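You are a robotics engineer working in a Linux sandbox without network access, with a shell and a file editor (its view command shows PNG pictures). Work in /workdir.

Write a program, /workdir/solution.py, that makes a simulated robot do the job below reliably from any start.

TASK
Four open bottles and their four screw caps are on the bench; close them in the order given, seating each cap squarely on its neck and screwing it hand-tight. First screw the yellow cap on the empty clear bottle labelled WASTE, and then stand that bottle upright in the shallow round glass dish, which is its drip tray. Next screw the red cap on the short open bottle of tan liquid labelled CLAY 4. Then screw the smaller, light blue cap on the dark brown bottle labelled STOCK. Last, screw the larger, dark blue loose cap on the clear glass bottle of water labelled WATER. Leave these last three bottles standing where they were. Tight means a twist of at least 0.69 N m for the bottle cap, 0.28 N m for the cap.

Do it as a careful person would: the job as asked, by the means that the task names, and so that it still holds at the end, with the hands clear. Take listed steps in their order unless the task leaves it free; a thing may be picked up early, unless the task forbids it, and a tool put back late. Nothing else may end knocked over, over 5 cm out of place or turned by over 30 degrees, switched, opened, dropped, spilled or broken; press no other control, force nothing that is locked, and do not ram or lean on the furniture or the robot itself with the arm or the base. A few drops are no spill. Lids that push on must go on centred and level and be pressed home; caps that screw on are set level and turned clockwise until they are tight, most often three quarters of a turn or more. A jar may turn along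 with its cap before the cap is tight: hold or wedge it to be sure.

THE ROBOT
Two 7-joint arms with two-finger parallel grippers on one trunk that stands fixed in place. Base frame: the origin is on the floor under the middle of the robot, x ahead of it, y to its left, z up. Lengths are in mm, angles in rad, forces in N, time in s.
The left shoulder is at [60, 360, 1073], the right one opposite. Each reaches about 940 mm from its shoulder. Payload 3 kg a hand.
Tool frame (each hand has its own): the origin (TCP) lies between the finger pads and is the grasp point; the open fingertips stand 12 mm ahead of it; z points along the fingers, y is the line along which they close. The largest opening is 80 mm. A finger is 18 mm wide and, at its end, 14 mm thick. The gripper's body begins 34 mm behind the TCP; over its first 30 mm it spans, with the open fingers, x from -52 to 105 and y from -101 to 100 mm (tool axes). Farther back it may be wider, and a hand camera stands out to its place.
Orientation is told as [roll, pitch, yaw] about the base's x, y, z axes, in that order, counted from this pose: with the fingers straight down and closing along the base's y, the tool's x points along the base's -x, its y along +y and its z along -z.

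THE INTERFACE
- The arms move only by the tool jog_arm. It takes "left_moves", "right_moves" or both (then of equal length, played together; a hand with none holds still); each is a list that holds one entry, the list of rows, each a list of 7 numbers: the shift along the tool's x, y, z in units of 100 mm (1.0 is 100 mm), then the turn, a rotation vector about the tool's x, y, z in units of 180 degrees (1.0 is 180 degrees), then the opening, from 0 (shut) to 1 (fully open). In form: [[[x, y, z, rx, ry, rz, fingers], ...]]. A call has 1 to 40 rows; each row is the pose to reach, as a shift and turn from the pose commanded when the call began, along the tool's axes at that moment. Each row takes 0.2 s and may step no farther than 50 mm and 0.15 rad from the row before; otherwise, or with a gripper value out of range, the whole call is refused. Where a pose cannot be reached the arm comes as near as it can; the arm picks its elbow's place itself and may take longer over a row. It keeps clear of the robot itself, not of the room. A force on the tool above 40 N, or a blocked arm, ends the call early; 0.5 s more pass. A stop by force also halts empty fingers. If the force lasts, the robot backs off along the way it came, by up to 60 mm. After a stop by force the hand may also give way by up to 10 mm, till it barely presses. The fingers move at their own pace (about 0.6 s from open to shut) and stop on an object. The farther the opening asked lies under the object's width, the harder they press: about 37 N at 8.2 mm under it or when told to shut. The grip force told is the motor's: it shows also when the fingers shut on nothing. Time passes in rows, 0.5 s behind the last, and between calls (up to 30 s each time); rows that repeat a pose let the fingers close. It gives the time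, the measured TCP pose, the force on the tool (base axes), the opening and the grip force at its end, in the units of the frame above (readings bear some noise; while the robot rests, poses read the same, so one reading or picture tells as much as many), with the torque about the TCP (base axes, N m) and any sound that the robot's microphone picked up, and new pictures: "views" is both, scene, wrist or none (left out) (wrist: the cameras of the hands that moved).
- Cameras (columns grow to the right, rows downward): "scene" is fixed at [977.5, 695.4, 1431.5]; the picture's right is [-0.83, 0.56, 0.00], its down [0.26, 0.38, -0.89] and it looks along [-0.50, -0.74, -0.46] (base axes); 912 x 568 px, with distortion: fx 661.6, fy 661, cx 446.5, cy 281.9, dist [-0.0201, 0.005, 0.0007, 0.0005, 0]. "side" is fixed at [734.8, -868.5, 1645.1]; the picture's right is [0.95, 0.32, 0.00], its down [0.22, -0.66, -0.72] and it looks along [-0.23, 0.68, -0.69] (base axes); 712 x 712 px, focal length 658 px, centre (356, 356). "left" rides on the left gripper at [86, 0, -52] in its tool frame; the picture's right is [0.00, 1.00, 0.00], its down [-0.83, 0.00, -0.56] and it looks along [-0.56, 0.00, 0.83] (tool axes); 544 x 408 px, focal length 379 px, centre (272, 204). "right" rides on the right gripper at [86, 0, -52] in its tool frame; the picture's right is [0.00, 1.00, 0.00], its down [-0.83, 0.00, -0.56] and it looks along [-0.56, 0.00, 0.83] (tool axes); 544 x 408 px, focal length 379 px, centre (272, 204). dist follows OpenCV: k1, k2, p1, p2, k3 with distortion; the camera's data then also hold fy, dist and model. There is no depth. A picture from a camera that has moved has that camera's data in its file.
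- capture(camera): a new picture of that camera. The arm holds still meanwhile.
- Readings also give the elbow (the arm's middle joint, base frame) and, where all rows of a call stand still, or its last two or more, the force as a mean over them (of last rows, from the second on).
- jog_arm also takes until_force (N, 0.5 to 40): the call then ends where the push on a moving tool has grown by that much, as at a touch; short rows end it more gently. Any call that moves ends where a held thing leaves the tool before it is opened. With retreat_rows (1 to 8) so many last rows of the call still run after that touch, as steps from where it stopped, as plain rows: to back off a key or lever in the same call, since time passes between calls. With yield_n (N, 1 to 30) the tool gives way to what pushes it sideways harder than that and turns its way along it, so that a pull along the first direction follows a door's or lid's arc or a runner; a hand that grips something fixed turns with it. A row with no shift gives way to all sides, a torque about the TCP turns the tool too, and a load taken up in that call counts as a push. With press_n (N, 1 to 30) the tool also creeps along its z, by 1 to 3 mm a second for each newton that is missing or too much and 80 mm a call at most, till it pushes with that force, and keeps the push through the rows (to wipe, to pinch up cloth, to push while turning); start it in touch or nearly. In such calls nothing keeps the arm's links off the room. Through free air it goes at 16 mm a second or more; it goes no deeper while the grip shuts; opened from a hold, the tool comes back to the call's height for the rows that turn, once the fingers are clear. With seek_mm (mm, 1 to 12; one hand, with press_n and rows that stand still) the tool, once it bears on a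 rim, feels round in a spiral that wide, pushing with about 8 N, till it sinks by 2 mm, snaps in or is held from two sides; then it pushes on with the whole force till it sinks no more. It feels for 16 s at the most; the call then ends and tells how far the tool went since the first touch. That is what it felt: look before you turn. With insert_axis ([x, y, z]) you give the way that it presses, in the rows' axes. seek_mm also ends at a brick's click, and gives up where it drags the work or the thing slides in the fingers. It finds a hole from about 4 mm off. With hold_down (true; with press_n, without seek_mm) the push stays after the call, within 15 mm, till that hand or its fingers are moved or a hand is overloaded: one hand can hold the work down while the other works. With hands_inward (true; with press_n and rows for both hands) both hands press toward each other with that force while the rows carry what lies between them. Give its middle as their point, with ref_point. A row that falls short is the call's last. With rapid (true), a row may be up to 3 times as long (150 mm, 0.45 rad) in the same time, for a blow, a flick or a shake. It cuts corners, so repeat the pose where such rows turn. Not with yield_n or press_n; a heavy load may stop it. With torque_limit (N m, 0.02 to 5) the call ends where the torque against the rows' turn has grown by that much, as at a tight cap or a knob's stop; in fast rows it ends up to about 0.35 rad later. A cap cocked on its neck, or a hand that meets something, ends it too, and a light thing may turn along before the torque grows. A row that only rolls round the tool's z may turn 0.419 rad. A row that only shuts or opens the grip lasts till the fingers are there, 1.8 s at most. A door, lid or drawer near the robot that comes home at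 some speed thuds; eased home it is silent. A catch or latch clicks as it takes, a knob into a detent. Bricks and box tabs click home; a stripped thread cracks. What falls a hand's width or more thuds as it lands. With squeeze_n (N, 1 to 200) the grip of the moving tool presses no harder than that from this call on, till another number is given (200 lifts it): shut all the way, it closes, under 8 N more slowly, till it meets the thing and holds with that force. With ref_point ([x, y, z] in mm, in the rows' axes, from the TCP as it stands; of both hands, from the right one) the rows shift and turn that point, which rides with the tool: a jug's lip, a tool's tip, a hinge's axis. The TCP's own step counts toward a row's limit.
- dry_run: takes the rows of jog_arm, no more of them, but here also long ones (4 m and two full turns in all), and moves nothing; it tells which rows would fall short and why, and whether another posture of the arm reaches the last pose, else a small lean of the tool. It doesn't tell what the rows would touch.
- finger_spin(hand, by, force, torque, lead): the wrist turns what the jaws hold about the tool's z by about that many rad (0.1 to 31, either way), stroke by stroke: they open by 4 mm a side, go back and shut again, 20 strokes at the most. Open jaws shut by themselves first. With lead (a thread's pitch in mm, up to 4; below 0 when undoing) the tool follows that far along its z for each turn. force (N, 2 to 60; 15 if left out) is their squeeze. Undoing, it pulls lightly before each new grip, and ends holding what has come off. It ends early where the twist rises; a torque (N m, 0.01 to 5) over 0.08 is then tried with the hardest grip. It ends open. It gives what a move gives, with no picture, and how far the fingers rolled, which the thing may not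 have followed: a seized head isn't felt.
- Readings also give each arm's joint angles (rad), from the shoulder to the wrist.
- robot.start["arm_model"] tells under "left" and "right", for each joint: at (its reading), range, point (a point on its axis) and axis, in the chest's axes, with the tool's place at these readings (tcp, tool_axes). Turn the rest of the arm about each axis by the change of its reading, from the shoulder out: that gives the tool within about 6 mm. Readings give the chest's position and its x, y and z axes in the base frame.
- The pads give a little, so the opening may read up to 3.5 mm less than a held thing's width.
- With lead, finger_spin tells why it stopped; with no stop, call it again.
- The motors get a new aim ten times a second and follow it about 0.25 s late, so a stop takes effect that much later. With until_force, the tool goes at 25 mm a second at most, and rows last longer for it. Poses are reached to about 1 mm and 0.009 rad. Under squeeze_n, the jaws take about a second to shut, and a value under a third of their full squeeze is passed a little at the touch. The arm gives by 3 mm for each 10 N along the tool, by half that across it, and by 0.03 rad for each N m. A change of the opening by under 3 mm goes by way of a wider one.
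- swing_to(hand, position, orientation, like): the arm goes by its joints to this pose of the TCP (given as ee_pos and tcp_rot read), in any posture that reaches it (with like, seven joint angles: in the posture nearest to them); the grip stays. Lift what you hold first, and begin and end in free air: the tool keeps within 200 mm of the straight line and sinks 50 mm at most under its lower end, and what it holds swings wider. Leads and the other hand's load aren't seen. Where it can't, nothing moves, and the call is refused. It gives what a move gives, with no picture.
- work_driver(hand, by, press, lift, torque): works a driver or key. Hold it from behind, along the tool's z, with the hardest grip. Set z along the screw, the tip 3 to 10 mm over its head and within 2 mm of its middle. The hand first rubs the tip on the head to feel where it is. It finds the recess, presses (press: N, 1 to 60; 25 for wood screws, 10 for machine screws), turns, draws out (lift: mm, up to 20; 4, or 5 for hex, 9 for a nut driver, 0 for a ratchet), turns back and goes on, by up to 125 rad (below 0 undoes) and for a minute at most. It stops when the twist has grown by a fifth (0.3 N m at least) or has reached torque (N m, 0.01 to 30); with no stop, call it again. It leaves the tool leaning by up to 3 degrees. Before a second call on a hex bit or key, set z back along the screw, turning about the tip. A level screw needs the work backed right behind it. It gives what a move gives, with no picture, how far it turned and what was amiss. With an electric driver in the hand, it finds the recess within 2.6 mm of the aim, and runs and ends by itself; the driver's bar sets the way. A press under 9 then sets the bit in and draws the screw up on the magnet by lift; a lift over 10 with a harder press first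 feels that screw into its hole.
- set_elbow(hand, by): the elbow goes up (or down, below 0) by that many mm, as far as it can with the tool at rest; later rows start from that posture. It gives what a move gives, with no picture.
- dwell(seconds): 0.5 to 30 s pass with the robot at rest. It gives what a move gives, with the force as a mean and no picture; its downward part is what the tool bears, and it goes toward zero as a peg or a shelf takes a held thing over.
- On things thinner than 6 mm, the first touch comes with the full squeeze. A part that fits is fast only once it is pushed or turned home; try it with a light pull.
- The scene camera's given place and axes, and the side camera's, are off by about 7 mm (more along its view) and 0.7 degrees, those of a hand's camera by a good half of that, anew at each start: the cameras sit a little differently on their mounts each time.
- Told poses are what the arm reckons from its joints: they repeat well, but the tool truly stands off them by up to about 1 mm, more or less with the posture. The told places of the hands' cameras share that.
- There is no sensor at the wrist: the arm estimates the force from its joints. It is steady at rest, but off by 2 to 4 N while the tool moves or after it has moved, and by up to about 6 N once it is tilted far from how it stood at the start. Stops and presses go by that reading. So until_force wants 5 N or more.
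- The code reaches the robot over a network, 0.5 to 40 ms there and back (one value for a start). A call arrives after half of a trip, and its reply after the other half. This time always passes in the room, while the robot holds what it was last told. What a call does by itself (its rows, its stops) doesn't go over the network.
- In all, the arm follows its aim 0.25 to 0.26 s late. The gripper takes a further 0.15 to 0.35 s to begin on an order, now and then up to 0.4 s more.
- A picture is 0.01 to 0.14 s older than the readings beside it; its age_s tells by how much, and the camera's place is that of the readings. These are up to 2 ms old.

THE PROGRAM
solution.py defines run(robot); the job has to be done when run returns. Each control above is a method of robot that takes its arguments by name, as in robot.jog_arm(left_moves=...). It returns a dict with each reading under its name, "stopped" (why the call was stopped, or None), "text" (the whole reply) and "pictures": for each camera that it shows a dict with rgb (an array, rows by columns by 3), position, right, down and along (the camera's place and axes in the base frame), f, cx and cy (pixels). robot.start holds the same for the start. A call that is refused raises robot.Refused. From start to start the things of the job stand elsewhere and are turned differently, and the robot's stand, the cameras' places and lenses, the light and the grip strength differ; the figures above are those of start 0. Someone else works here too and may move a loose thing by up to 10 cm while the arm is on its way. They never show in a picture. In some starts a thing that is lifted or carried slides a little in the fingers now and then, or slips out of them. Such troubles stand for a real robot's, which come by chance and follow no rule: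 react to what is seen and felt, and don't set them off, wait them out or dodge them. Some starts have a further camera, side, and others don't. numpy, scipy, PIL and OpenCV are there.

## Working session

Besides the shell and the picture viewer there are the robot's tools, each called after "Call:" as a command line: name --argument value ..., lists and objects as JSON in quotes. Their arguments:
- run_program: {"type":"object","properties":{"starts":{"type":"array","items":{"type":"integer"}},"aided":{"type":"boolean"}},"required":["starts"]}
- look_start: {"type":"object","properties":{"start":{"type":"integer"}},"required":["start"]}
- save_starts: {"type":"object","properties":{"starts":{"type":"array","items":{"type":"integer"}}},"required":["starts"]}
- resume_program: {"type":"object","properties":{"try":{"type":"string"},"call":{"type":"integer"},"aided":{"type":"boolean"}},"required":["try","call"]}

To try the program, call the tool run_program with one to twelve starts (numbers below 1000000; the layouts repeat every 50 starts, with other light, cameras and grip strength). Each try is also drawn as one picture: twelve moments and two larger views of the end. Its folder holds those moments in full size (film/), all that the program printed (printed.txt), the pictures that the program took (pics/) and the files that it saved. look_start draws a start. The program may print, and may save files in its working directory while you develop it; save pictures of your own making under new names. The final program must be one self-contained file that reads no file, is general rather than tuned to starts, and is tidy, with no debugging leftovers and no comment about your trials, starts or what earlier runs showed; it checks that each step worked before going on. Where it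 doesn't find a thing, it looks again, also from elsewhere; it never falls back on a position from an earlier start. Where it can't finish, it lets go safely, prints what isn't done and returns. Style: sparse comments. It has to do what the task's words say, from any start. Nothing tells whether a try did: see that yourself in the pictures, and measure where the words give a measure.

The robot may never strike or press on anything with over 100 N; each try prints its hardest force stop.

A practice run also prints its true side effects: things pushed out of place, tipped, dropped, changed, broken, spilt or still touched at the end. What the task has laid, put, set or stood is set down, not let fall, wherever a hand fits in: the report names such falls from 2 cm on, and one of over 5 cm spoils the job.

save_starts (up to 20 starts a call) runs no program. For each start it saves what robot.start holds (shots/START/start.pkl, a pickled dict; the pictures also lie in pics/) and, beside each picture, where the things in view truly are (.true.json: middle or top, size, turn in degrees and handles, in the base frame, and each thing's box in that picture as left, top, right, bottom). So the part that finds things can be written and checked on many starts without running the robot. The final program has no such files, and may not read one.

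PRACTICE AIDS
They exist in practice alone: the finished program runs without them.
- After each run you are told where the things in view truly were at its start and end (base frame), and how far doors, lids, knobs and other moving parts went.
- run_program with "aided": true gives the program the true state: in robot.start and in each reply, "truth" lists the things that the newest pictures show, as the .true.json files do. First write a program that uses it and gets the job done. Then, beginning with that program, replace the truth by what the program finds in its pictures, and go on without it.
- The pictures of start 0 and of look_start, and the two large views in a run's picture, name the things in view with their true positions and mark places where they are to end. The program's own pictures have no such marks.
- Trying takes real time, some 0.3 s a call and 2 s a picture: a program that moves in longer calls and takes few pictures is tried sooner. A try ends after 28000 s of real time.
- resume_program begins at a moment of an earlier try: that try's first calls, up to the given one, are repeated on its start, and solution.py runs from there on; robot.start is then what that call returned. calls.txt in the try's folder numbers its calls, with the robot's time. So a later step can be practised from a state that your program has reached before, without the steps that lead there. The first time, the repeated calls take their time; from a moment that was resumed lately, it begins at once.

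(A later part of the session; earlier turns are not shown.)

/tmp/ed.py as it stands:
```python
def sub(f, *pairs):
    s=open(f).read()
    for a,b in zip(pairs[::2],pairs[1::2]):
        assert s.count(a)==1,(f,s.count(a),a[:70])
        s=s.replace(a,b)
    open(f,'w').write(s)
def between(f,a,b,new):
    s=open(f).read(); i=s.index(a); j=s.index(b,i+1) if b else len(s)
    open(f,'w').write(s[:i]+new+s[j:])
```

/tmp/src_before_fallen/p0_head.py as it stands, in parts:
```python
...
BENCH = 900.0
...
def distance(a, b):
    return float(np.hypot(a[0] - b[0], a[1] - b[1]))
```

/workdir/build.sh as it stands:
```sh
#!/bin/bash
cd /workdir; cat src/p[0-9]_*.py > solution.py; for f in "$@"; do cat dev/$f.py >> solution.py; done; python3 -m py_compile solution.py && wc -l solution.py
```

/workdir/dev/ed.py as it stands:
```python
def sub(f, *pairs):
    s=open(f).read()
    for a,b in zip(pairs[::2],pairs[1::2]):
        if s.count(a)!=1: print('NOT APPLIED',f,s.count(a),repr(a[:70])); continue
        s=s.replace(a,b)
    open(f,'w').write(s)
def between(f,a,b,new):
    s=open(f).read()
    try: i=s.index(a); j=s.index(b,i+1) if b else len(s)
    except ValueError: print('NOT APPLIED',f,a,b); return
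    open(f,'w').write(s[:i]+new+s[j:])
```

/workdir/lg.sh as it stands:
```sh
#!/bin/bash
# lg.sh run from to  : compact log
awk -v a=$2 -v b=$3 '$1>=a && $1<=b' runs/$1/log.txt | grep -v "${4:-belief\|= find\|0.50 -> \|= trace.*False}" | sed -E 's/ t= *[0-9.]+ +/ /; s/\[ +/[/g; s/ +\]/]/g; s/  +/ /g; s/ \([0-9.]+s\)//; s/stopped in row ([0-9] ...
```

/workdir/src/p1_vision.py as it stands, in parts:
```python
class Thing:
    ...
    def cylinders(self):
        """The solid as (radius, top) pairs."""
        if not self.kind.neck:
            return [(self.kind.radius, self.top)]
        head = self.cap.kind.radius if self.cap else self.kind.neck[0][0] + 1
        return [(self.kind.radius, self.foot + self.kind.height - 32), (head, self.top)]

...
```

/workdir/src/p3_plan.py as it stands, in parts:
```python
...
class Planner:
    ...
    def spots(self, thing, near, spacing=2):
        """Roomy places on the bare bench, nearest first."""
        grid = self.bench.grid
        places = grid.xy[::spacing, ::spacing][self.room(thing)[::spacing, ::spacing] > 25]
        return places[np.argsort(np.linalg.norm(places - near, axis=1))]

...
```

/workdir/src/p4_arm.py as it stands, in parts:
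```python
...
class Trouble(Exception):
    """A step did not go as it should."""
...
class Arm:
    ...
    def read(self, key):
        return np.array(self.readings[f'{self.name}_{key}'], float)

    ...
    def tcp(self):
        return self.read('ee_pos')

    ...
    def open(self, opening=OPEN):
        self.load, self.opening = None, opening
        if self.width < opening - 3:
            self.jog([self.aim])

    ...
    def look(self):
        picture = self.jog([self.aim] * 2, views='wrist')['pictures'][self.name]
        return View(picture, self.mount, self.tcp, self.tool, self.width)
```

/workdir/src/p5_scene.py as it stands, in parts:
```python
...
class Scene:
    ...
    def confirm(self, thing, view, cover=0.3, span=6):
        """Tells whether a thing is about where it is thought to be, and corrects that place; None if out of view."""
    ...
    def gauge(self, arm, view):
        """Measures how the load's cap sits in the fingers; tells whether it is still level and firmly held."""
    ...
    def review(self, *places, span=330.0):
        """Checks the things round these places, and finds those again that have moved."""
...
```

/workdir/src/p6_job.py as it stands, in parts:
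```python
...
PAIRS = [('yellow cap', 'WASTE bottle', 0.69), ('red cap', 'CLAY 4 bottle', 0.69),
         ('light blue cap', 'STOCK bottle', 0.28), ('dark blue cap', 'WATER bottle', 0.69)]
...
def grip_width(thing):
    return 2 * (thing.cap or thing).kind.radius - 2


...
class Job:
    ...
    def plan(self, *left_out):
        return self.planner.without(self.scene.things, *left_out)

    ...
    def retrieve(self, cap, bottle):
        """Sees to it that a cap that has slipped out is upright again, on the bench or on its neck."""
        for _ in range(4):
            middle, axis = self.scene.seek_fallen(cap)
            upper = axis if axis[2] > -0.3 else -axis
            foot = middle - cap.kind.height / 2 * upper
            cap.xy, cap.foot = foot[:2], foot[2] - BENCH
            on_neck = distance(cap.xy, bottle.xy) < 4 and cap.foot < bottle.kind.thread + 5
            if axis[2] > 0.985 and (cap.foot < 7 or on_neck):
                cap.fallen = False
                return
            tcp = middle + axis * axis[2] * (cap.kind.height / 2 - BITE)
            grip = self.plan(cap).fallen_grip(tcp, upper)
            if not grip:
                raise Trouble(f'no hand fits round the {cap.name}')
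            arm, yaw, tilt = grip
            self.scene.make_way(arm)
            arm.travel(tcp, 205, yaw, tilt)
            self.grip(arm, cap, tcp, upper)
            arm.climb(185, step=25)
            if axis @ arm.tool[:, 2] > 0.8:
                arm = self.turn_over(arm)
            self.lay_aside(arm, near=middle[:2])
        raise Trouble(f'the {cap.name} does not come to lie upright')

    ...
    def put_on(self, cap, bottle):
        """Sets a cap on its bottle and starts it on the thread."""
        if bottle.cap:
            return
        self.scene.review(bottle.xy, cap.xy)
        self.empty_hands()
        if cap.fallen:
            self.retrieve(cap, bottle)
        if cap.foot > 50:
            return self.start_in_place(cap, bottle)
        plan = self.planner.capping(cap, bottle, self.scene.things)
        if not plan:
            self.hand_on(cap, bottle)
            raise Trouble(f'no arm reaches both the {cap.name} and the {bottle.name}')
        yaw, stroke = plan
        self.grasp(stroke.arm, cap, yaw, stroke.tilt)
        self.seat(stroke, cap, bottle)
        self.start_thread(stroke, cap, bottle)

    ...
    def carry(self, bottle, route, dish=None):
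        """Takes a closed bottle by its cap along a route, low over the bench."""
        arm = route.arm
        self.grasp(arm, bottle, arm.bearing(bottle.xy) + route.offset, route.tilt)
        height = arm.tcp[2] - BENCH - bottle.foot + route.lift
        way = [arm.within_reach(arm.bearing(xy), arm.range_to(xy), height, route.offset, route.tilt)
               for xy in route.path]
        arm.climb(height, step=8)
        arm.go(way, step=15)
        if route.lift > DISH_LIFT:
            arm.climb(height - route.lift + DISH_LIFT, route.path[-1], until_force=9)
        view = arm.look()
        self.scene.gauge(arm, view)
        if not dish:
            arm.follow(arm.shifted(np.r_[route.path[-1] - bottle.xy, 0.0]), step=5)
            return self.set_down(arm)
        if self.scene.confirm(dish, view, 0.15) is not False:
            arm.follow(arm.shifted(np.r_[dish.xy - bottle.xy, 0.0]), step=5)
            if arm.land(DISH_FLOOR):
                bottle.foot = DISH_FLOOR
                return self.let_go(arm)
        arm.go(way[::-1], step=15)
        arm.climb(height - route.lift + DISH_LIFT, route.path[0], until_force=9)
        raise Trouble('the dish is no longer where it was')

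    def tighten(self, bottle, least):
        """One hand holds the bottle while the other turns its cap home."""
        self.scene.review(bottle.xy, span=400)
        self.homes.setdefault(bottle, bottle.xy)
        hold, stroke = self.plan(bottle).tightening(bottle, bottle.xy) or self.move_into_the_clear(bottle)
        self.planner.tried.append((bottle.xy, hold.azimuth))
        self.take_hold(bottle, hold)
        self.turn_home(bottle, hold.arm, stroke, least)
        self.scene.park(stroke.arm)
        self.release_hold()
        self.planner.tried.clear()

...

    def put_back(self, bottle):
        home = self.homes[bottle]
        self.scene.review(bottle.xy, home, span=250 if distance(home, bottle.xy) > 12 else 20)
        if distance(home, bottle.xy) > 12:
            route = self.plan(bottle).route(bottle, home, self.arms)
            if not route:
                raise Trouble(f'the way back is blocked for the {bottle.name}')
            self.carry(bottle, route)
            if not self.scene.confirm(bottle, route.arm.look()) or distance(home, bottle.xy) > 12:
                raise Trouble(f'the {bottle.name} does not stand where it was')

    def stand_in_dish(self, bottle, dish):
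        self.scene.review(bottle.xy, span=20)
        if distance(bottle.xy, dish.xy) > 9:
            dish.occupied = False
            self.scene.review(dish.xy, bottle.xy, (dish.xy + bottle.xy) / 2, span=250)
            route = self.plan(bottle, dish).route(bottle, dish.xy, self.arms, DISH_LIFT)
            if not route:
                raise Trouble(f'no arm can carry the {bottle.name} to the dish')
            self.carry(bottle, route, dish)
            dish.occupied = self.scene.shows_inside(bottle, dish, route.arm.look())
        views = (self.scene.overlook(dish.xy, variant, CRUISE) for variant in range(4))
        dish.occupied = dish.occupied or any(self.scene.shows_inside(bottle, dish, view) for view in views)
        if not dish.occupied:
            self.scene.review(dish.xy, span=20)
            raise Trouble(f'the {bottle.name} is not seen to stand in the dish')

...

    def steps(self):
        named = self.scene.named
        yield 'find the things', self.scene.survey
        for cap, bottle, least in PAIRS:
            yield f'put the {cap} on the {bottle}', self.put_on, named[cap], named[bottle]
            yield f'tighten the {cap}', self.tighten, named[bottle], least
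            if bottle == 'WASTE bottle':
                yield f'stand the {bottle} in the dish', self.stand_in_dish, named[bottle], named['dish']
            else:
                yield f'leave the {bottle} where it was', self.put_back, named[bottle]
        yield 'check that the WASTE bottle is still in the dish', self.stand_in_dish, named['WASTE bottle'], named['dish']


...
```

View /workdir/v/m.png

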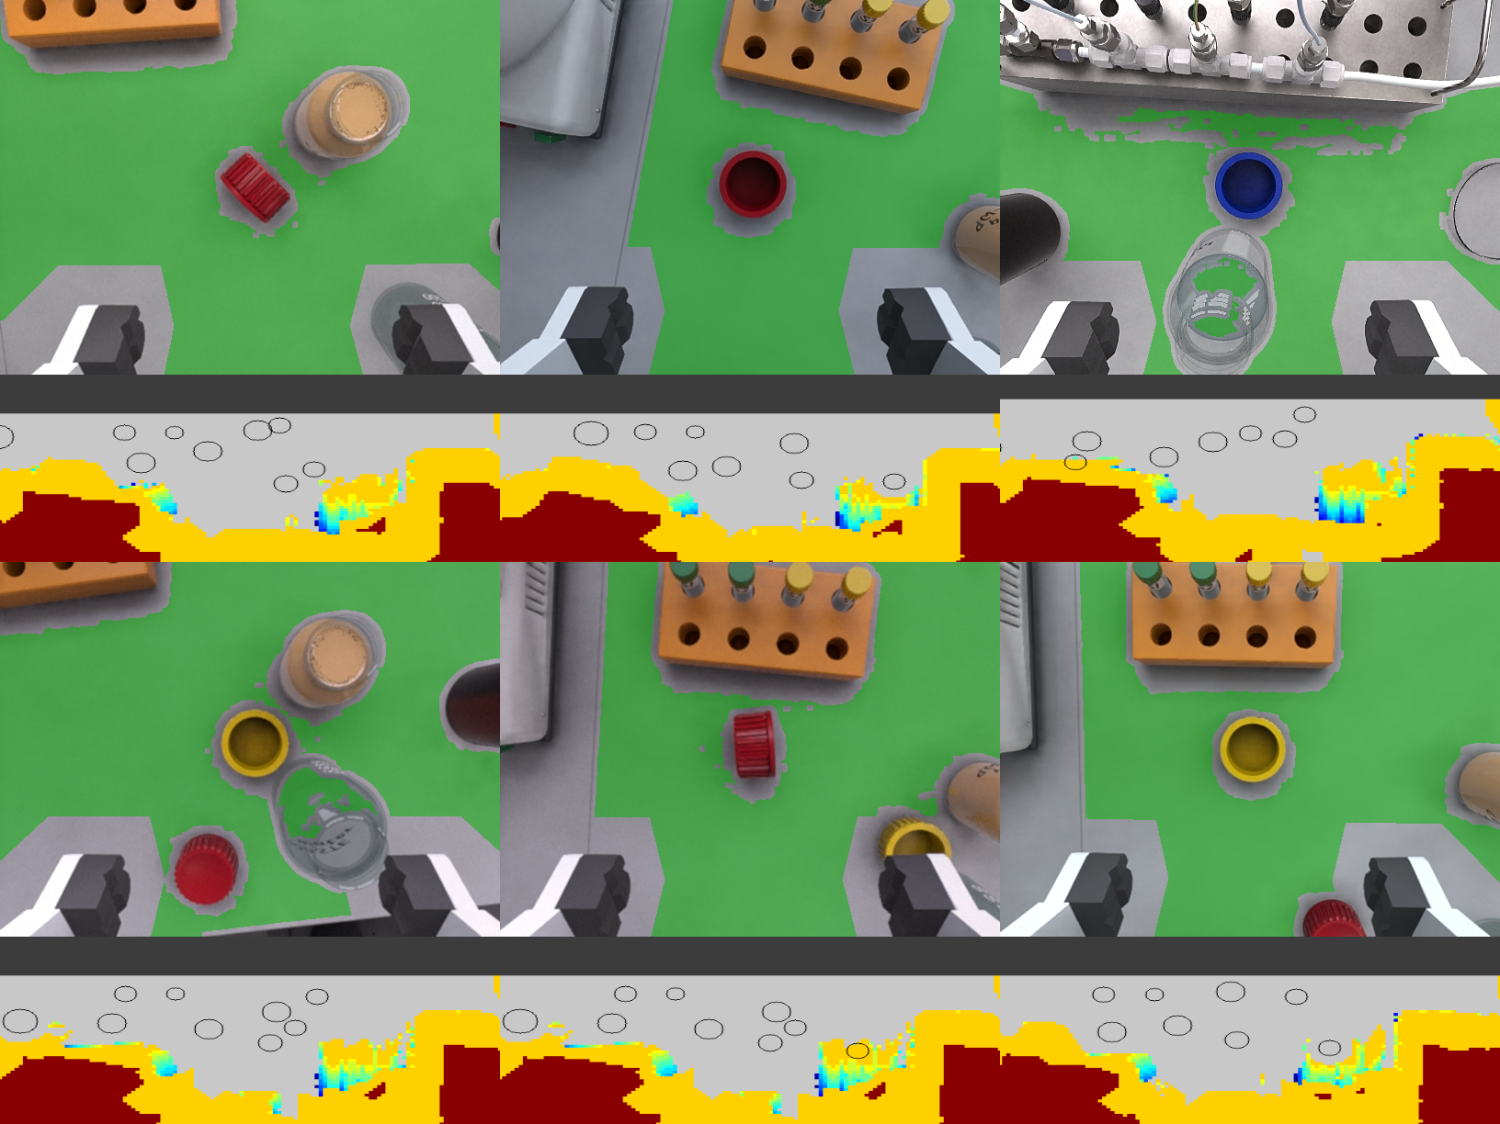

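```bash
cd /workdir && python3 - <<'EOF'
exec(open('dev/ed.py').read())
sub('src/p6_job.py','return 2 * (thing.cap or thing).kind.radius - 2','return 2 * thing.cylinders()[-1][0] - 2',
'''            if not grip:
                raise Trouble(f'no hand fits round the {cap.name}')
            arm, yaw, tilt = grip
''','''            if not grip:
                self.make_room(cap)
                continue
            arm, yaw, tilt = grip
''','''        for _ in range(4):
            middle, axis''','''        for _ in range(5):
            middle, axis''',
'''                                          bottle.xy)
        raise Trouble(f'no hand fits round the {cap.name}')
''','''                                          bottle.xy)
        self.make_room(cap)

    def make_room(self, cap):
        """Moves a bottle aside that keeps the hands from a cap."""
        bottles = [t for t in self.scene.things if t.kind.neck and distance(t.xy, cap.xy) < 145]
        for bottle in sorted(bottles, key=lambda bottle: distance(bottle.xy, cap.xy)):
            planner = self.plan(bottle)
            for xy in [xy for xy in planner.spots(bottle, bottle.xy, 3) if distance(xy, cap.xy) > 165][:30]:
                route = planner.route(bottle, xy, self.arms)
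                if route and route.lift < 100:
                    return self.carry(bottle, route)
        raise Trouble(f'no hand fits round the {cap.name}')
''','''        self.homes.setdefault(bottle, bottle.xy)
''','','''        height = arm.tcp[2] - BENCH - bottle.foot + route.lift
''','''        self.homes.setdefault(bottle, (bottle.xy, arm))
        height = arm.tcp[2] - BENCH - bottle.foot + route.lift
''','Takes a closed bottle by its cap along','Takes a bottle by its head along','''        self.scene.gauge(arm, view)
        if not dish''','''        if bottle.cap:
            self.scene.gauge(arm, view)
        if not dish''')
between('src/p6_job.py','    def put_back','    def stand_in_dish','''    def put_back(self, bottle):
        """Brings a bottle that was moved aside home, if possible with the same arm, which undoes its turn too."""
        self.scene.review(bottle.xy, span=20)
        home, arm = self.homes.get(bottle, (bottle.xy, None))
        if distance(home, bottle.xy) > 12:
            self.scene.review(bottle.xy, home, span=250)
            planner = self.plan(bottle)
            routes = [planner.route(bottle, home, arms) for arms in ([arm], self.arms)]
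            if not any(routes):
                raise Trouble(f'the way back is blocked for the {bottle.name}')
            route = min(filter(None, routes), key=lambda route: route.lift > 100)
            self.carry(bottle, route)
            if not self.scene.confirm(bottle, route.arm.look()) or distance(home, bottle.xy) > 12:
                raise Trouble(f'the {bottle.name} does not stand where it was')
        self.homes.pop(bottle, None)

''')
between('src/p6_job.py','    def steps','def run','''    def placing(self, bottle):
        if bottle.name == 'WASTE bottle':
            return f'stand the {bottle.name} in the dish', self.stand_in_dish, bottle, self.scene.named['dish']
        return f'leave the {bottle.name} where it was', self.put_back, bottle

    def steps(self):
        named = self.scene.named
        yield 'find the things', self.scene.survey
        for cap, bottle, least in PAIRS:
            yield f'put the {cap} on the {bottle}', self.put_on, named[cap], named[bottle]
            yield f'tighten the {cap}', self.tighten, named[bottle], least
            yield self.placing(named[bottle])
        for _, bottle, _ in PAIRS[:-1]:
            yield f'check the place of the {bottle}', *self.placing(named[bottle])[1:]


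''')
EOF
./build.sh dbg; W=120 ./lg.sh 013_start25 150 190 | grep -v ">> \|confirm" | awk 'NR<8 || /TOUCH|gauge/' | cut -c1-90
```

```text
1869 solution.py
150 r 2 view p=[652.3 -38.8 1085.9] r=[0.2 0. -31.5] F=[0.3 -0.2 1.1] M=[-0.24 0.2 0.04] w
151 r 4 uf9 p=[650.6 -40.3 920.1] r=[0.2 0. -31.5] F=[0.3 1.2 1.3] M=[-0.33 0.13 0.] w=72.
152 r 1 {'squeeze_n': 200.0} p=[650.6 -40.3 920.1] r=[0.2 0. -31.5] F=[0.2 1. 1.4] M=[-0.3
153 r 20 p=[741.5 -29.3 1092.] r=[-0.2 0. 85.7] F=[-1.8 0.1 0.6] M=[-0.13 -0.13 -0.03] w=4
154 r 2 view p=[741.8 -29.5 1092.2] r=[-0.2 -0.1 85.6] F=[-1.5 -0.1 0.8] M=[-0.19 0.05 -0.
154 TRUE cap (742.0, -28.0, 1086.0) 154.0 1 [1072.0, 1099.0]
154 = gauge right view154 -> True 
158 r 16 uf6.0 p=[741.1 -30.2 1055.8] r=[-0.1 0. 85.6] F=[-0.3 -1. 1.7] M=[-0.16 0.06 0.08
161 r 16 uf6.0 p=[739.8 -30.6 1055.6] r=[-0.2 0. 85.5] F=[0.2 -0.4 1.] M=[-0.16 0.01 0.03]
164 r 16 uf6.0 p=[739.7 -29.2 1056.] r=[-0.2 0. 85.6] F=[-0.4 0.9 1.5] M=[-0.29 0.03 0.] w
167 r 16 uf6.0 p=[740.9 -30.5 1055.8] r=[-0.2 0. 85.6] F=[0.9 -0.5 1.8] M=[-0.19 0.2 0.08]
170 r 16 uf6.0 p=[740.6 -29.5 1055.8] r=[-0.2 0. 85.6] F=[-0.8 1.8 2.2] M=[-0.3 0.01 -0.15
173 r 16 uf6.0 p=[741.1 -30.8 1055.3] r=[-0.1 0. 85.6] F=[-1.7 0.5 1.8] M=[-0.24 0.01 0.06
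176 r 16 uf6.0 p=[740.7 -31.5 1054.9] r=[-0.1 0. 85.6] F=[-1.7 0.3 1.6] M=[-0.2 -0.18 -0.0
179 r 16 uf6.0 p=[741.4 -29.5 1055.9] r=[-0.2 0. 85.6] F=[-0.2 0.5 1.5] M=[-0.15 0.02 -0.0
182 r 16 uf6.0 p=[741.9 -30.6 1055.9] r=[-0.2 0. 85.6] F=[-0.4 -0.2 1.7] M=[-0.17 0.04 0.0
185 = gauge right view185 -> True 
189 r 16 uf6.0 p=[740.9 -30.6 1040.8] r=[-0.1 -0.1 86.1] F=[-0.5 1. 2.5] M=[-0.1 0.12 0.01
```

Call:
run_program --starts '[14,16,18,1,3,4,5,7,9,24,27,28]' --aided true

```text
start 14: the program ran to its end; ended at 855 s after 431 calls; force stops 0; side effects: none; picture: runs/014_start14/film.png
truly, at the start (base frame, mm): waste bottle middle [755.0, -9.0, 970.0], turned -65.0 degrees; petri dish middle [694.0, -577.0, 907.0], turned -59.0 degrees; sample bottle middle [755.0, 105.0, 957.0], turned -126.0 degrees; lab bottle middle [599.0, -71.0, 968.0], turned -76.0 degrees; water bottle middle [747.0, -361.0, 970.0], turned 131.0 degrees; bottle cap middle [620.0, -280.0, 913.0], turned -90.0 degrees; cap middle [620.0, -160.0, 913.0], turned -90.0 degrees; bottle cap middle [630.0, 180.0, 915.0], turned -90.0 degrees; long capillary tube middle [873.0, -446.0, 1072.0]; green capillary tube middle [884.0, -393.0, 1037.0]; medium capillary tube middle [900.0, -329.0, 1072.0]; gas manifold middle [872.0, -315.0, 994.0], turned -90.0 degrees; vial head middle [897.0, -407.0, 995.0], turned -90.0 degrees; vial head middle [887.0, -468.0, 995.0], turned -90.0 degrees; bottle cap middle [700.0, 260.0, 913.0], turned -90.0 degrees; vial head middle [911.0, -346.0, 1000.0], turned -90.0 degrees
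truly, at the end (base frame, mm): waste bottle middle [693.0, -576.0, 974.0], turned -130.0 degrees; petri dish middle [694.0, -577.0, 907.0], turned -59.0 degrees; sample bottle middle [755.0, 105.0, 957.0], turned -134.0 degrees; lab bottle middle [597.0, -71.0, 968.0], turned -80.0 degrees; water bottle middle [747.0, -363.0, 970.0], turned 125.0 degrees
truly, parts that move: centrifuge mains switch turns from -12 (shut) to 12 (open) degrees: -12 at the start, -12 to -12 on the way, -12 at the end; centrifuge stop button slides from 0 (shut) to 3 (open) mm: -0 at the start, -0 to -0 on the way, -0 at the end; centrifuge lid turns from 0 (shut) to 100 (open) degrees: -0 at the start, -0 to -0 on the way, -0 at the end; top drawer slides from 0 (shut) to 475 (open) mm: 0 at the start, 0 to 0 on the way, 0 at the end
All four bottles are closed.
real 1222 s, cpu 20 s, calls 431, views 69

start 16: the program ran to its end; ended at 901 s after 451 calls; force stops 0; side effects: none; picture: runs/014_start16/film.png
truly, at the start (base frame, mm): waste bottle middle [664.0, 92.0, 970.0], turned -114.0 degrees; petri dish middle [765.0, -480.0, 907.0], turned 78.0 degrees; sample bottle middle [820.0, 150.0, 957.0], turned -90.0 degrees; lab bottle middle [803.0, 61.0, 968.0], turned -20.0 degrees; water bottle middle [661.0, -28.0, 970.0], turned -11.0 degrees; bottle cap middle [680.0, 230.0, 915.0], turned -90.0 degrees; bottle cap middle [670.0, -230.0, 913.0], turned -90.0 degrees; bottle cap middle [750.0, 310.0, 913.0], turned -90.0 degrees; cap middle [670.0, -110.0, 913.0], turned -90.0 degrees
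truly, at the end (base frame, mm): waste bottle middle [763.0, -480.0, 974.0], turned 170.0 degrees; petri dish middle [765.0, -480.0, 907.0], turned 78.0 degrees; sample bottle middle [822.0, 149.0, 957.0], turned -101.0 degrees; lab bottle middle [804.0, 60.0, 968.0], turned -29.0 degrees; water bottle middle [661.0, -25.0, 970.0], turned -16.0 degrees
truly, parts that move: centrifuge mains switch turns from -12 (shut) to 12 (open) degrees: -12 at the start, -12 to -12 on the way, -12 at the end; centrifuge stop button slides from 0 (shut) to 3 (open) mm: -0 at the start, -0 to -0 on the way, -0 at the end; centrifuge start button slides from 0 (shut) to 3 (open) mm: -0 at the start, -0 to -0 on the way, -0 at the end; centrifuge lid turns from 0 (shut) to 100 (open) degrees: -0 at the start, -0 to -0 on the way, -0 at the end; top drawer slides from 0 (shut) to 475 (open) mm: 0 at the start, 0 to 0 on the way, 0 at the end
All four bottles are closed.
real 1305 s, cpu 19 s, calls 451, views 66

start 18: the program ran to its end; ended at 824 s after 422 calls; force stops 0; side effects: none; picture: runs/014_start18/film.png
truly, at the start (base frame, mm): waste bottle middle [678.0, 174.0, 970.0], turned -145.0 degrees; petri dish middle [761.0, -115.0, 907.0], turned -2.0 degrees; sample bottle middle [777.0, 171.0, 957.0], turned 11.0 degrees; lab bottle middle [791.0, 37.0, 968.0], turned 162.0 degrees; water bottle middle [643.0, 24.0, 970.0], turned -5.0 degrees; bottle cap middle [630.0, 280.0, 915.0], turned -90.0 degrees; bottle cap middle [700.0, 360.0, 913.0], turned -90.0 degrees; medium capillary tube middle [900.0, -230.0, 1072.0]; bottle cap middle [620.0, -180.0, 913.0], turned -90.0 degrees; long capillary tube middle [873.0, -346.0, 1072.0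]; green capillary tube middle [884.0, -293.0, 1037.0]; cap middle [620.0, -60.0, 913.0], turned -90.0 degrees; gas manifold middle [871.0, -215.0, 994.0], turned -90.0 degrees; vial head middle [911.0, -247.0, 1000.0], turned -90.0 degrees; vial head middle [919.0, -183.0, 998.0], turned -90.0 degrees; vial head middle [897.0, -307.0, 995.0], turned -90.0 degrees
truly, at the end (base frame, mm): waste bottle middle [760.0, -116.0, 974.0], turned 168.0 degrees; petri dish middle [761.0, -115.0, 907.0], turned -2.0 degrees; sample bottle middle [778.0, 170.0, 957.0], turned -14.0 degrees; lab bottle middle [793.0, 37.0, 968.0], turned 140.0 degrees; water bottle middle [643.0, 22.0, 970.0], turned -6.0 degrees
truly, parts that move: centrifuge mains switch turns from -12 (shut) to 12 (open) degrees: -12 at the start, -12 to -12 on the way, -12 at the end; centrifuge lid turns from 0 (shut) to 100 (open) degrees: -0 at the start, -0 to -0 on the way, -0 at the end; top drawer slides from 0 (shut) to 475 (open) mm: 0 at the start, 0 to 0 on the way, 0 at the end
All four bottles are closed.
real 1207 s, cpu 19 s, calls 422, views 62

start 1: the program ran to its end; ended at 786 s after 384 calls; force stops 0; side effects: none; picture: runs/014_start1/film.png
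truly, at the start (base frame, mm): waste bottle middle [613.0, 88.0, 970.0], turned -85.0 degrees; petri dish middle [638.0, -538.0, 907.0], turned 139.0 degrees; sample bottle middle [799.0, 155.0, 957.0], turned -99.0 degrees; lab bottle middle [686.0, -30.0, 968.0], turned -89.0 degrees; water bottle middle [725.0, -191.0, 970.0], turned 92.0 degrees; bottle cap middle [630.0, 230.0, 915.0], turned -90.0 degrees; bottle cap middle [620.0, -230.0, 913.0], turned -90.0 degrees; cap middle [620.0, -110.0, 913.0], turned -90.0 degrees; bottle cap middle [700.0, 310.0, 913.0], turned -90.0 degrees; long capillary tube middle [873.0, -396.0, 1072.0]; medium capillary tube middle [900.0, -280.0, 1072.0]; green capillary tube middle [884.0, -343.0, 1037.0]; gas manifold middle [871.0, -265.0, 994.0], turned -90.0 degrees; tube cap middle [939.0, 270.0, 966.0], turned -90.0 degrees; vial head middle [911.0, -297.0, 1000.0], turned -90.0 degrees; vial head middle [897.0, -357.0, 995.0], turned -90.0 degrees
truly, at the end (base frame, mm): waste bottle middle [638.0, -538.0, 974.0], turned -158.0 degrees; petri dish middle [638.0, -538.0, 907.0], turned 139.0 degrees; sample bottle middle [799.0, 154.0, 957.0], turned -111.0 degrees; lab bottle middle [688.0, -33.0, 968.0], turned -102.0 degrees; water bottle middle [725.0, -197.0, 970.0], turned 63.0 degrees; bottle cap middle [638.0, -538.0, 1034.0], turned -124.0 degrees
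truly, parts that move: centrifuge mains switch turns from -12 (shut) to 12 (open) degrees: -12 at the start, -12 to -12 on the way, -12 at the end; centrifuge stop button slides from 0 (shut) to 3 (open) mm: -0 at the start, -0 to -0 on the way, -0 at the end; top drawer slides from 0 (shut) to 475 (open) mm: 0 at the start, 0 to 0 on the way, 0 at the end
All four bottles are closed.
real 1129 s, cpu 17 s, calls 384, views 61

start 3: the program ran to its end; ended at 741 s after 370 calls; force stops 0; side effects: none; picture: runs/014_start3/film.png
truly, at the start (base frame, mm): waste bottle middle [656.0, 136.0, 970.0], turned -172.0 degrees; petri dish middle [613.0, -544.0, 907.0], turned 124.0 degrees; sample bottle middle [749.0, 102.0, 957.0], turned 3.0 degrees; lab bottle middle [707.0, -15.0, 968.0], turned -173.0 degrees; water bottle middle [727.0, -188.0, 970.0], turned 11.0 degrees; bottle cap middle [620.0, -230.0, 913.0], turned -90.0 degrees; bottle cap middle [630.0, 230.0, 915.0], turned -90.0 degrees; long capillary tube middle [873.0, -396.0, 1072.0]; bottle cap middle [700.0, 310.0, 913.0], turned -90.0 degrees; medium capillary tube middle [900.0, -280.0, 1072.0]; green capillary tube middle [884.0, -343.0, 1037.0]; cap middle [620.0, -110.0, 913.0], turned -90.0 degrees; gas manifold middle [871.0, -265.0, 994.0], turned -90.0 degrees; vial head middle [897.0, -357.0, 995.0], turned -90.0 degrees; vial head middle [886.0, -418.0, 995.0], turned -90.0 degrees; vial head middle [911.0, -297.0, 1000.0], turned -90.0 degrees
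truly, at the end (base frame, mm): waste bottle middle [612.0, -545.0, 974.0], turned 115.0 degrees; petri dish middle [613.0, -544.0, 907.0], turned 124.0 degrees; sample bottle middle [748.0, 101.0, 957.0], turned -6.0 degrees; lab bottle middle [705.0, -16.0, 968.0], turned 173.0 degrees; water bottle middle [726.0, -190.0, 970.0], turned 2.0 degrees; bottle cap middle [612.0, -545.0, 1034.0], turned -118.0 degrees
truly, parts that move: centrifuge mains switch turns from -12 (shut) to 12 (open) degrees: -12 at the start, -12 to -12 on the way, -12 at the end; top drawer slides from 0 (shut) to 475 (open) mm: 0 at the start, 0 to 0 on the way, 0 at the end
All four bottles are closed.
real 1068 s, cpu 17 s, calls 370, views 59

start 4: the program ran to its end; ended at 772 s after 369 calls; force stops 0; side effects: none; picture: runs/014_start4/film.png
truly, at the start (base frame, mm): waste bottle middle [658.0, 177.0, 970.0], turned 102.0 degrees; petri dish middle [624.0, -310.0, 907.0], turned -105.0 degrees; sample bottle middle [787.0, 195.0, 957.0], turned 119.0 degrees; lab bottle middle [740.0, 15.0, 968.0], turned 27.0 degrees; water bottle middle [753.0, -89.0, 970.0], turned -100.0 degrees; long capillary tube middle [873.0, -346.0, 1072.0]; medium capillary tube middle [900.0, -230.0, 1072.0]; bottle cap middle [620.0, -180.0, 913.0], turned -90.0 degrees; bottle cap middle [630.0, 280.0, 915.0], turned -90.0 degrees; green capillary tube middle [884.0, -293.0, 1037.0]; gas manifold middle [871.0, -215.0, 994.0], turned -90.0 degrees; cap middle [620.0, -60.0, 913.0], turned -90.0 degrees; vial head middle [911.0, -247.0, 1000.0], turned -90.0 degrees; vial head middle [897.0, -307.0, 995.0], turned -90.0 degrees; vial head middle [919.0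, -183.0, 998.0], turned -90.0 degrees; vial head middle [886.0, -368.0, 995.0], turned -90.0 degrees
truly, at the end (base frame, mm): waste bottle middle [623.0, -310.0, 974.0], turned 57.0 degrees; petri dish middle [624.0, -310.0, 907.0], turned -105.0 degrees; sample bottle middle [787.0, 193.0, 957.0], turned 104.0 degrees; lab bottle middle [740.0, 14.0, 968.0], turned 19.0 degrees; water bottle middle [753.0, -93.0, 970.0], turned -111.0 degrees
truly, parts that move: centrifuge mains switch turns from -12 (shut) to 12 (open) degrees: -12 at the start, -12 to -12 on the way, -12 at the end; top drawer slides from 0 (shut) to 475 (open) mm: 0 at the start, 0 to 0 on the way, 0 at the end
All four bottles are closed.
real 1128 s, cpu 17 s, calls 369, views 59

start 5: the program ran to its end; ended at 800 s after 398 calls; force stops 0; side effects: none; picture: runs/014_start5/film.png
truly, at the start (base frame, mm): waste bottle middle [645.0, 111.0, 970.0], turned -162.0 degrees; petri dish middle [703.0, -551.0, 907.0], turned 54.0 degrees; sample bottle middle [766.0, 97.0, 957.0], turned 8.0 degrees; lab bottle middle [633.0, -24.0, 968.0], turned 110.0 degrees; water bottle middle [660.0, -364.0, 970.0], turned -148.0 degrees; bottle cap middle [630.0, 230.0, 915.0], turned -90.0 degrees; bottle cap middle [700.0, 310.0, 913.0], turned -90.0 degrees; tube cap middle [939.0, 270.0, 966.0], turned -90.0 degrees; tube cap middle [939.0, 310.0, 966.0], turned -90.0 degrees; tube cap middle [939.0, 350.0, 966.0], turned -90.0 degrees; bottle cap middle [620.0, -230.0, 913.0], turned -90.0 degrees; sample tube middle [939.0, 270.0, 936.0], turned -90.0 degrees; sample tube middle [939.0, 310.0, 936.0], turned -90.0 degrees; tube stand middle [920.0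, 330.0, 915.0], turned -90.0 degrees; tube cap middle [939.0, 390.0, 966.0], turned -90.0 degrees; sample tube middle [939.0, 350.0, 936.0], turned -90.0 degrees
truly, at the end (base frame, mm): waste bottle middle [703.0, -551.0, 974.0], turned 140.0 degrees; petri dish middle [703.0, -551.0, 907.0], turned 53.0 degrees; sample bottle middle [767.0, 97.0, 957.0], turned 3.0 degrees; lab bottle middle [633.0, -24.0, 968.0], turned 101.0 degrees; water bottle middle [660.0, -365.0, 970.0], turned -153.0 degrees
truly, parts that move: centrifuge mains switch turns from -12 (shut) to 12 (open) degrees: -12 at the start, -12 to -12 on the way, -12 at the end; top drawer slides from 0 (shut) to 475 (open) mm: 0 at the start, 0 to 0 on the way, 0 at the end
All four bottles are closed.
real 1151 s, cpu 19 s, calls 398, views 65

start 7: the program ran to its end; ended at 765 s after 369 calls; force stops 0; side effects: none; picture: runs/014_start7/film.png
truly, at the start (base frame, mm): waste bottle middle [542.0, -36.0, 970.0], turned 178.0 degrees; petri dish middle [655.0, -507.0, 907.0], turned -177.0 degrees; sample bottle middle [632.0, 81.0, 957.0], turned -120.0 degrees; lab bottle middle [728.0, -6.0, 968.0], turned -88.0 degrees; water bottle middle [663.0, -144.0, 970.0], turned -29.0 degrees; bottle cap middle [570.0, -280.0, 913.0], turned -90.0 degrees; bottle cap middle [580.0, 180.0, 915.0], turned -90.0 degrees; cap middle [570.0, -160.0, 913.0], turned -90.0 degrees; bottle cap middle [650.0, 260.0, 913.0], turned -90.0 degrees; medium capillary tube middle [850.0, -330.0, 1072.0]; long capillary tube middle [823.0, -446.0, 1072.0]; green capillary tube middle [834.0, -393.0, 1037.0]
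truly, at the end (base frame, mm): waste bottle middle [654.0, -507.0, 974.0], turned 126.0 degrees; petri dish middle [655.0, -507.0, 907.0], turned -177.0 degrees; sample bottle middle [630.0, 80.0, 957.0], turned -136.0 degrees; lab bottle middle [727.0, -4.0, 968.0], turned -95.0 degrees; water bottle middle [662.0, -143.0, 970.0], turned -34.0 degrees; centrifuge mains switch middle [746.0, 485.0, 941.0], turned to -12.0 degrees (shut -12.0, open 12.0); bottle cap middle [654.0, -507.0, 1034.0], turned -111.0 degrees
truly, parts that move: centrifuge mains switch turns from -12 (shut) to 12 (open) degrees: -12 at the start, -12 to -12 on the way, -12 at the end; centrifuge lid turns from 0 (shut) to 100 (open) degrees: -0 at the start, -0 to -0 on the way, -0 at the end; centrifuge stop button slides from 0 (shut) to 3 (open) mm: -0 at the start, -0 to -0 on the way, -0 at the end; centrifuge start button slides from 0 (shut) to 3 (open) mm: -0 at the start, -0 to -0 on the way, -0 at the end; top drawer slides from 0 (shut) to 475 (open) mm: 0 at the start, 0 to 0 on the way, 0 at the end
All four bottles are closed.
real 1130 s, cpu 18 s, calls 369, views 59

start 9: the program ran to its end; ended at 863 s after 425 calls; force stops 0; side effects: none; picture: runs/014_start9/film.png
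truly, at the start (base frame, mm): waste bottle middle [654.0, -19.0, 970.0], turned 142.0 degrees; petri dish middle [674.0, -568.0, 907.0], turned -172.0 degrees; sample bottle middle [643.0, 153.0, 957.0], turned -4.0 degrees; lab bottle middle [707.0, -134.0, 968.0], turned 157.0 degrees; water bottle middle [650.0, -321.0, 970.0], turned 150.0 degrees; bottle cap middle [570.0, -230.0, 913.0], turned -90.0 degrees; long capillary tube middle [823.0, -396.0, 1072.0]; cap middle [570.0, -110.0, 913.0], turned -90.0 degrees; medium capillary tube middle [850.0, -280.0, 1072.0]; green capillary tube middle [834.0, -343.0, 1037.0]; bottle cap middle [580.0, 230.0, 915.0], turned -90.0 degrees; gas manifold middle [821.0, -265.0, 994.0], turned -90.0 degrees; bottle cap middle [650.0, 310.0, 913.0], turned -90.0 degrees; vial head middle [847.0, -357.0, 995.0], turned -90.0 degrees; vial head middle [861.0, -297.0, 1000.0], turned -90.0 degrees; vial head middle [836.0, -418.0, 995.0], turned -90.0 degrees
truly, at the end (base frame, mm): waste bottle middle [672.0, -568.0, 974.0], turned 78.0 degrees; petri dish middle [674.0, -568.0, 907.0], turned -172.0 degrees; sample bottle middle [641.0, 152.0, 957.0], turned -14.0 degrees; lab bottle middle [664.0, -158.0, 968.0], turned 149.0 degrees; water bottle middle [652.0, -321.0, 970.0], turned 137.0 degrees; bottle cap middle [641.0, 152.0, 1001.0], turned -45.0 degrees
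truly, parts that move: centrifuge mains switch turns from -12 (shut) to 12 (open) degrees: -12 at the start, -12 to -12 on the way, -12 at the end; centrifuge stop button slides from 0 (shut) to 3 (open) mm: -0 at the start, -0 to -0 on the way, -0 at the end; centrifuge start button slides from 0 (shut) to 3 (open) mm: -0 at the start, -0 to -0 on the way, -0 at the end; top drawer slides from 0 (shut) to 475 (open) mm: 0 at the start, 0 to 0 on the way, 0 at the end
!! 130 carry the WASTE bottle slipped out of the fingers
!! 159 carry the dish is no longer where it was
All four bottles are closed.
real 1212 s, cpu 19 s, calls 425, views 72

start 24: the program ran to its end; ended at 821 s after 413 calls; force stops 0; side effects: none; picture: runs/014_start24/film.png
truly, at the start (base frame, mm): waste bottle middle [665.0, 112.0, 970.0], turned 160.0 degrees; petri dish middle [657.0, -456.0, 907.0], turned -101.0 degrees; sample bottle middle [770.0, 150.0, 957.0], turned -90.0 degrees; lab bottle middle [702.0, -40.0, 968.0], turned -97.0 degrees; water bottle middle [745.0, -197.0, 970.0], turned 122.0 degrees; bottle cap middle [630.0, 230.0, 915.0], turned -90.0 degrees; bottle cap middle [620.0, -230.0, 913.0], turned -90.0 degrees; cap middle [620.0, -110.0, 913.0], turned -90.0 degrees; bottle cap middle [700.0, 310.0, 913.0], turned -90.0 degrees; medium capillary tube middle [900.0, -280.0, 1072.0]; long capillary tube middle [873.0, -396.0, 1072.0]; green capillary tube middle [884.0, -343.0, 1037.0]; gas manifold middle [871.0, -265.0, 994.0], turned -90.0 degrees
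truly, at the end (base frame, mm): waste bottle middle [654.0, -456.0, 974.0], turned 93.0 degrees; petri dish middle [657.0, -456.0, 907.0], turned -101.0 degrees; sample bottle middle [771.0, 148.0, 957.0], turned -105.0 degrees; lab bottle middle [700.0, -40.0, 968.0], turned -110.0 degrees; water bottle middle [744.0, -195.0, 970.0], turned 108.0 degrees
truly, parts that move: centrifuge mains switch turns from -12 (shut) to 12 (open) degrees: -12 at the start, -12 to -12 on the way, -12 at the end; top drawer slides from 0 (shut) to 475 (open) mm: 0 at the start, 0 to 0 on the way, 0 at the end
All four bottles are closed.
real 1217 s, cpu 18 s, calls 413, views 60

start 27: the program ran to its end; ended at 809 s after 403 calls; force stops 0; side effects: none; picture: runs/014_start27/film.png
truly, at the start (base frame, mm): waste bottle middle [732.0, 9.0, 970.0], turned -102.0 degrees; petri dish middle [625.0, -536.0, 907.0], turned 47.0 degrees; sample bottle middle [702.0, 119.0, 957.0], turned -50.0 degrees; lab bottle middle [564.0, -23.0, 968.0], turned 73.0 degrees; water bottle middle [737.0, -98.0, 970.0], turned -7.0 degrees; long capillary tube middle [823.0, -396.0, 1072.0]; bottle cap middle [570.0, -230.0, 913.0], turned -90.0 degrees; green capillary tube middle [834.0, -343.0, 1037.0]; medium capillary tube middle [850.0, -279.0, 1072.0]; gas manifold middle [822.0, -265.0, 994.0], turned -90.0 degrees; bottle cap middle [580.0, 230.0, 915.0], turned -90.0 degrees; vial head middle [847.0, -357.0, 995.0], turned -90.0 degrees; vial head middle [837.0, -418.0, 995.0], turned -90.0 degrees; vial head middle [861.0, -296.0, 1000.0], turned -90.0 degrees; cap middle [570.0, -110.0, 913.0], turned -90.0 degrees; glass vial middle [848.0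, -357.0, 958.0], turned -90.0 degrees
truly, at the end (base frame, mm): waste bottle middle [625.0, -536.0, 974.0], turned -160.0 degrees; petri dish middle [625.0, -536.0, 907.0], turned 47.0 degrees; sample bottle middle [702.0, 121.0, 957.0], turned -61.0 degrees; lab bottle middle [568.0, -22.0, 968.0], turned 58.0 degrees; water bottle middle [738.0, -97.0, 970.0], turned -20.0 degrees; bottle cap middle [625.0, -536.0, 1034.0], turned -106.0 degrees; centrifuge mains switch middle [746.0, 535.0, 941.0], turned to -12.0 degrees (shut -12.0, open 12.0)
truly, parts that move: centrifuge mains switch turns from -12 (shut) to 12 (open) degrees: -12 at the start, -12 to -12 on the way, -12 at the end; centrifuge stop button slides from 0 (shut) to 3 (open) mm: -0 at the start, -0 to -0 on the way, -0 at the end; centrifuge start button slides from 0 (shut) to 3 (open) mm: -0 at the start, -0 to -0 on the way, -0 at the end; top drawer slides from 0 (shut) to 475 (open) mm: 0 at the start, 0 to 0 on the way, 0 at the end
All four bottles are closed.
real 1219 s, cpu 18 s, calls 403, views 61

start 28: the program ran to its end; ended at 397 s after 166 calls; force stops 0; side effects: none; picture: runs/014_start28/film.png
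truly, at the start (base frame, mm): waste bottle middle [717.0, -26.0, 970.0], turned -84.0 degrees; petri dish middle [687.0, -357.0, 907.0], turned 79.0 degrees; sample bottle middle [741.0, 132.0, 957.0], turned 145.0 degrees; lab bottle middle [841.0, 17.0, 968.0], turned 63.0 degrees; water bottle middle [803.0, -199.0, 970.0], turned -68.0 degrees; bottle cap middle [680.0, 230.0, 915.0], turned -90.0 degrees; bottle cap middle [750.0, 310.0, 913.0], turned -90.0 degrees; bottle cap middle [670.0, -230.0, 913.0], turned -90.0 degrees; cap middle [670.0, -110.0, 913.0], turned -90.0 degrees
truly, at the end (base frame, mm): waste bottle middle [717.0, -26.0, 970.0], turned -84.0 degrees; petri dish middle [687.0, -357.0, 907.0], turned 79.0 degrees; sample bottle middle [741.0, 132.0, 957.0], turned 145.0 degrees; lab bottle middle [841.0, 17.0, 968.0], turned 63.0 degrees; water bottle middle [803.0, -199.0, 970.0], turned -68.0 degrees
truly, parts that move: centrifuge mains switch turns from -12 (shut) to 12 (open) degrees: -12 at the start, -12 to -12 on the way, -12 at the end; centrifuge lid turns from 0 (shut) to 100 (open) degrees: -0 at the start, -0 to -0 on the way, -0 at the end; centrifuge stop button slides from 0 (shut) to 3 (open) mm: -0 at the start, -0 to -0 on the way, -0 at the end
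!! 51 hover the WASTE bottle is no longer where it was
!! 69 hover the WASTE bottle is no longer where it was
!! 90 hover the WASTE bottle is no longer where it was
!! 110 hover the WASTE bottle is no longer where it was
!! 129 hover the WASTE bottle is no longer where it was
!! 146 hover the left hand did not get through
Stopped: the left hand did not get through.
!! 157 recover it found no way there; nothing moved
Not done: put the yellow cap on the WASTE bottle; tighten the yellow cap; stand the WASTE bottle in the dish; put the red cap on the CLAY 4 bottle; tighten the red cap; leave the CLAY 4 bottle where it was; put the light blue cap on the STOCK bottle; tighten the light blue cap; leave the STOCK bottle where it was; put the dark blue cap on the WATER bottle; tighten the dark blue cap; leave the WATER bottle where it was; check the place of the WASTE bottle; check the place of the CLAY 4 bottle; check the place of the STOCK bottle
real 550 s, cpu 14 s, calls 165, views 39
```

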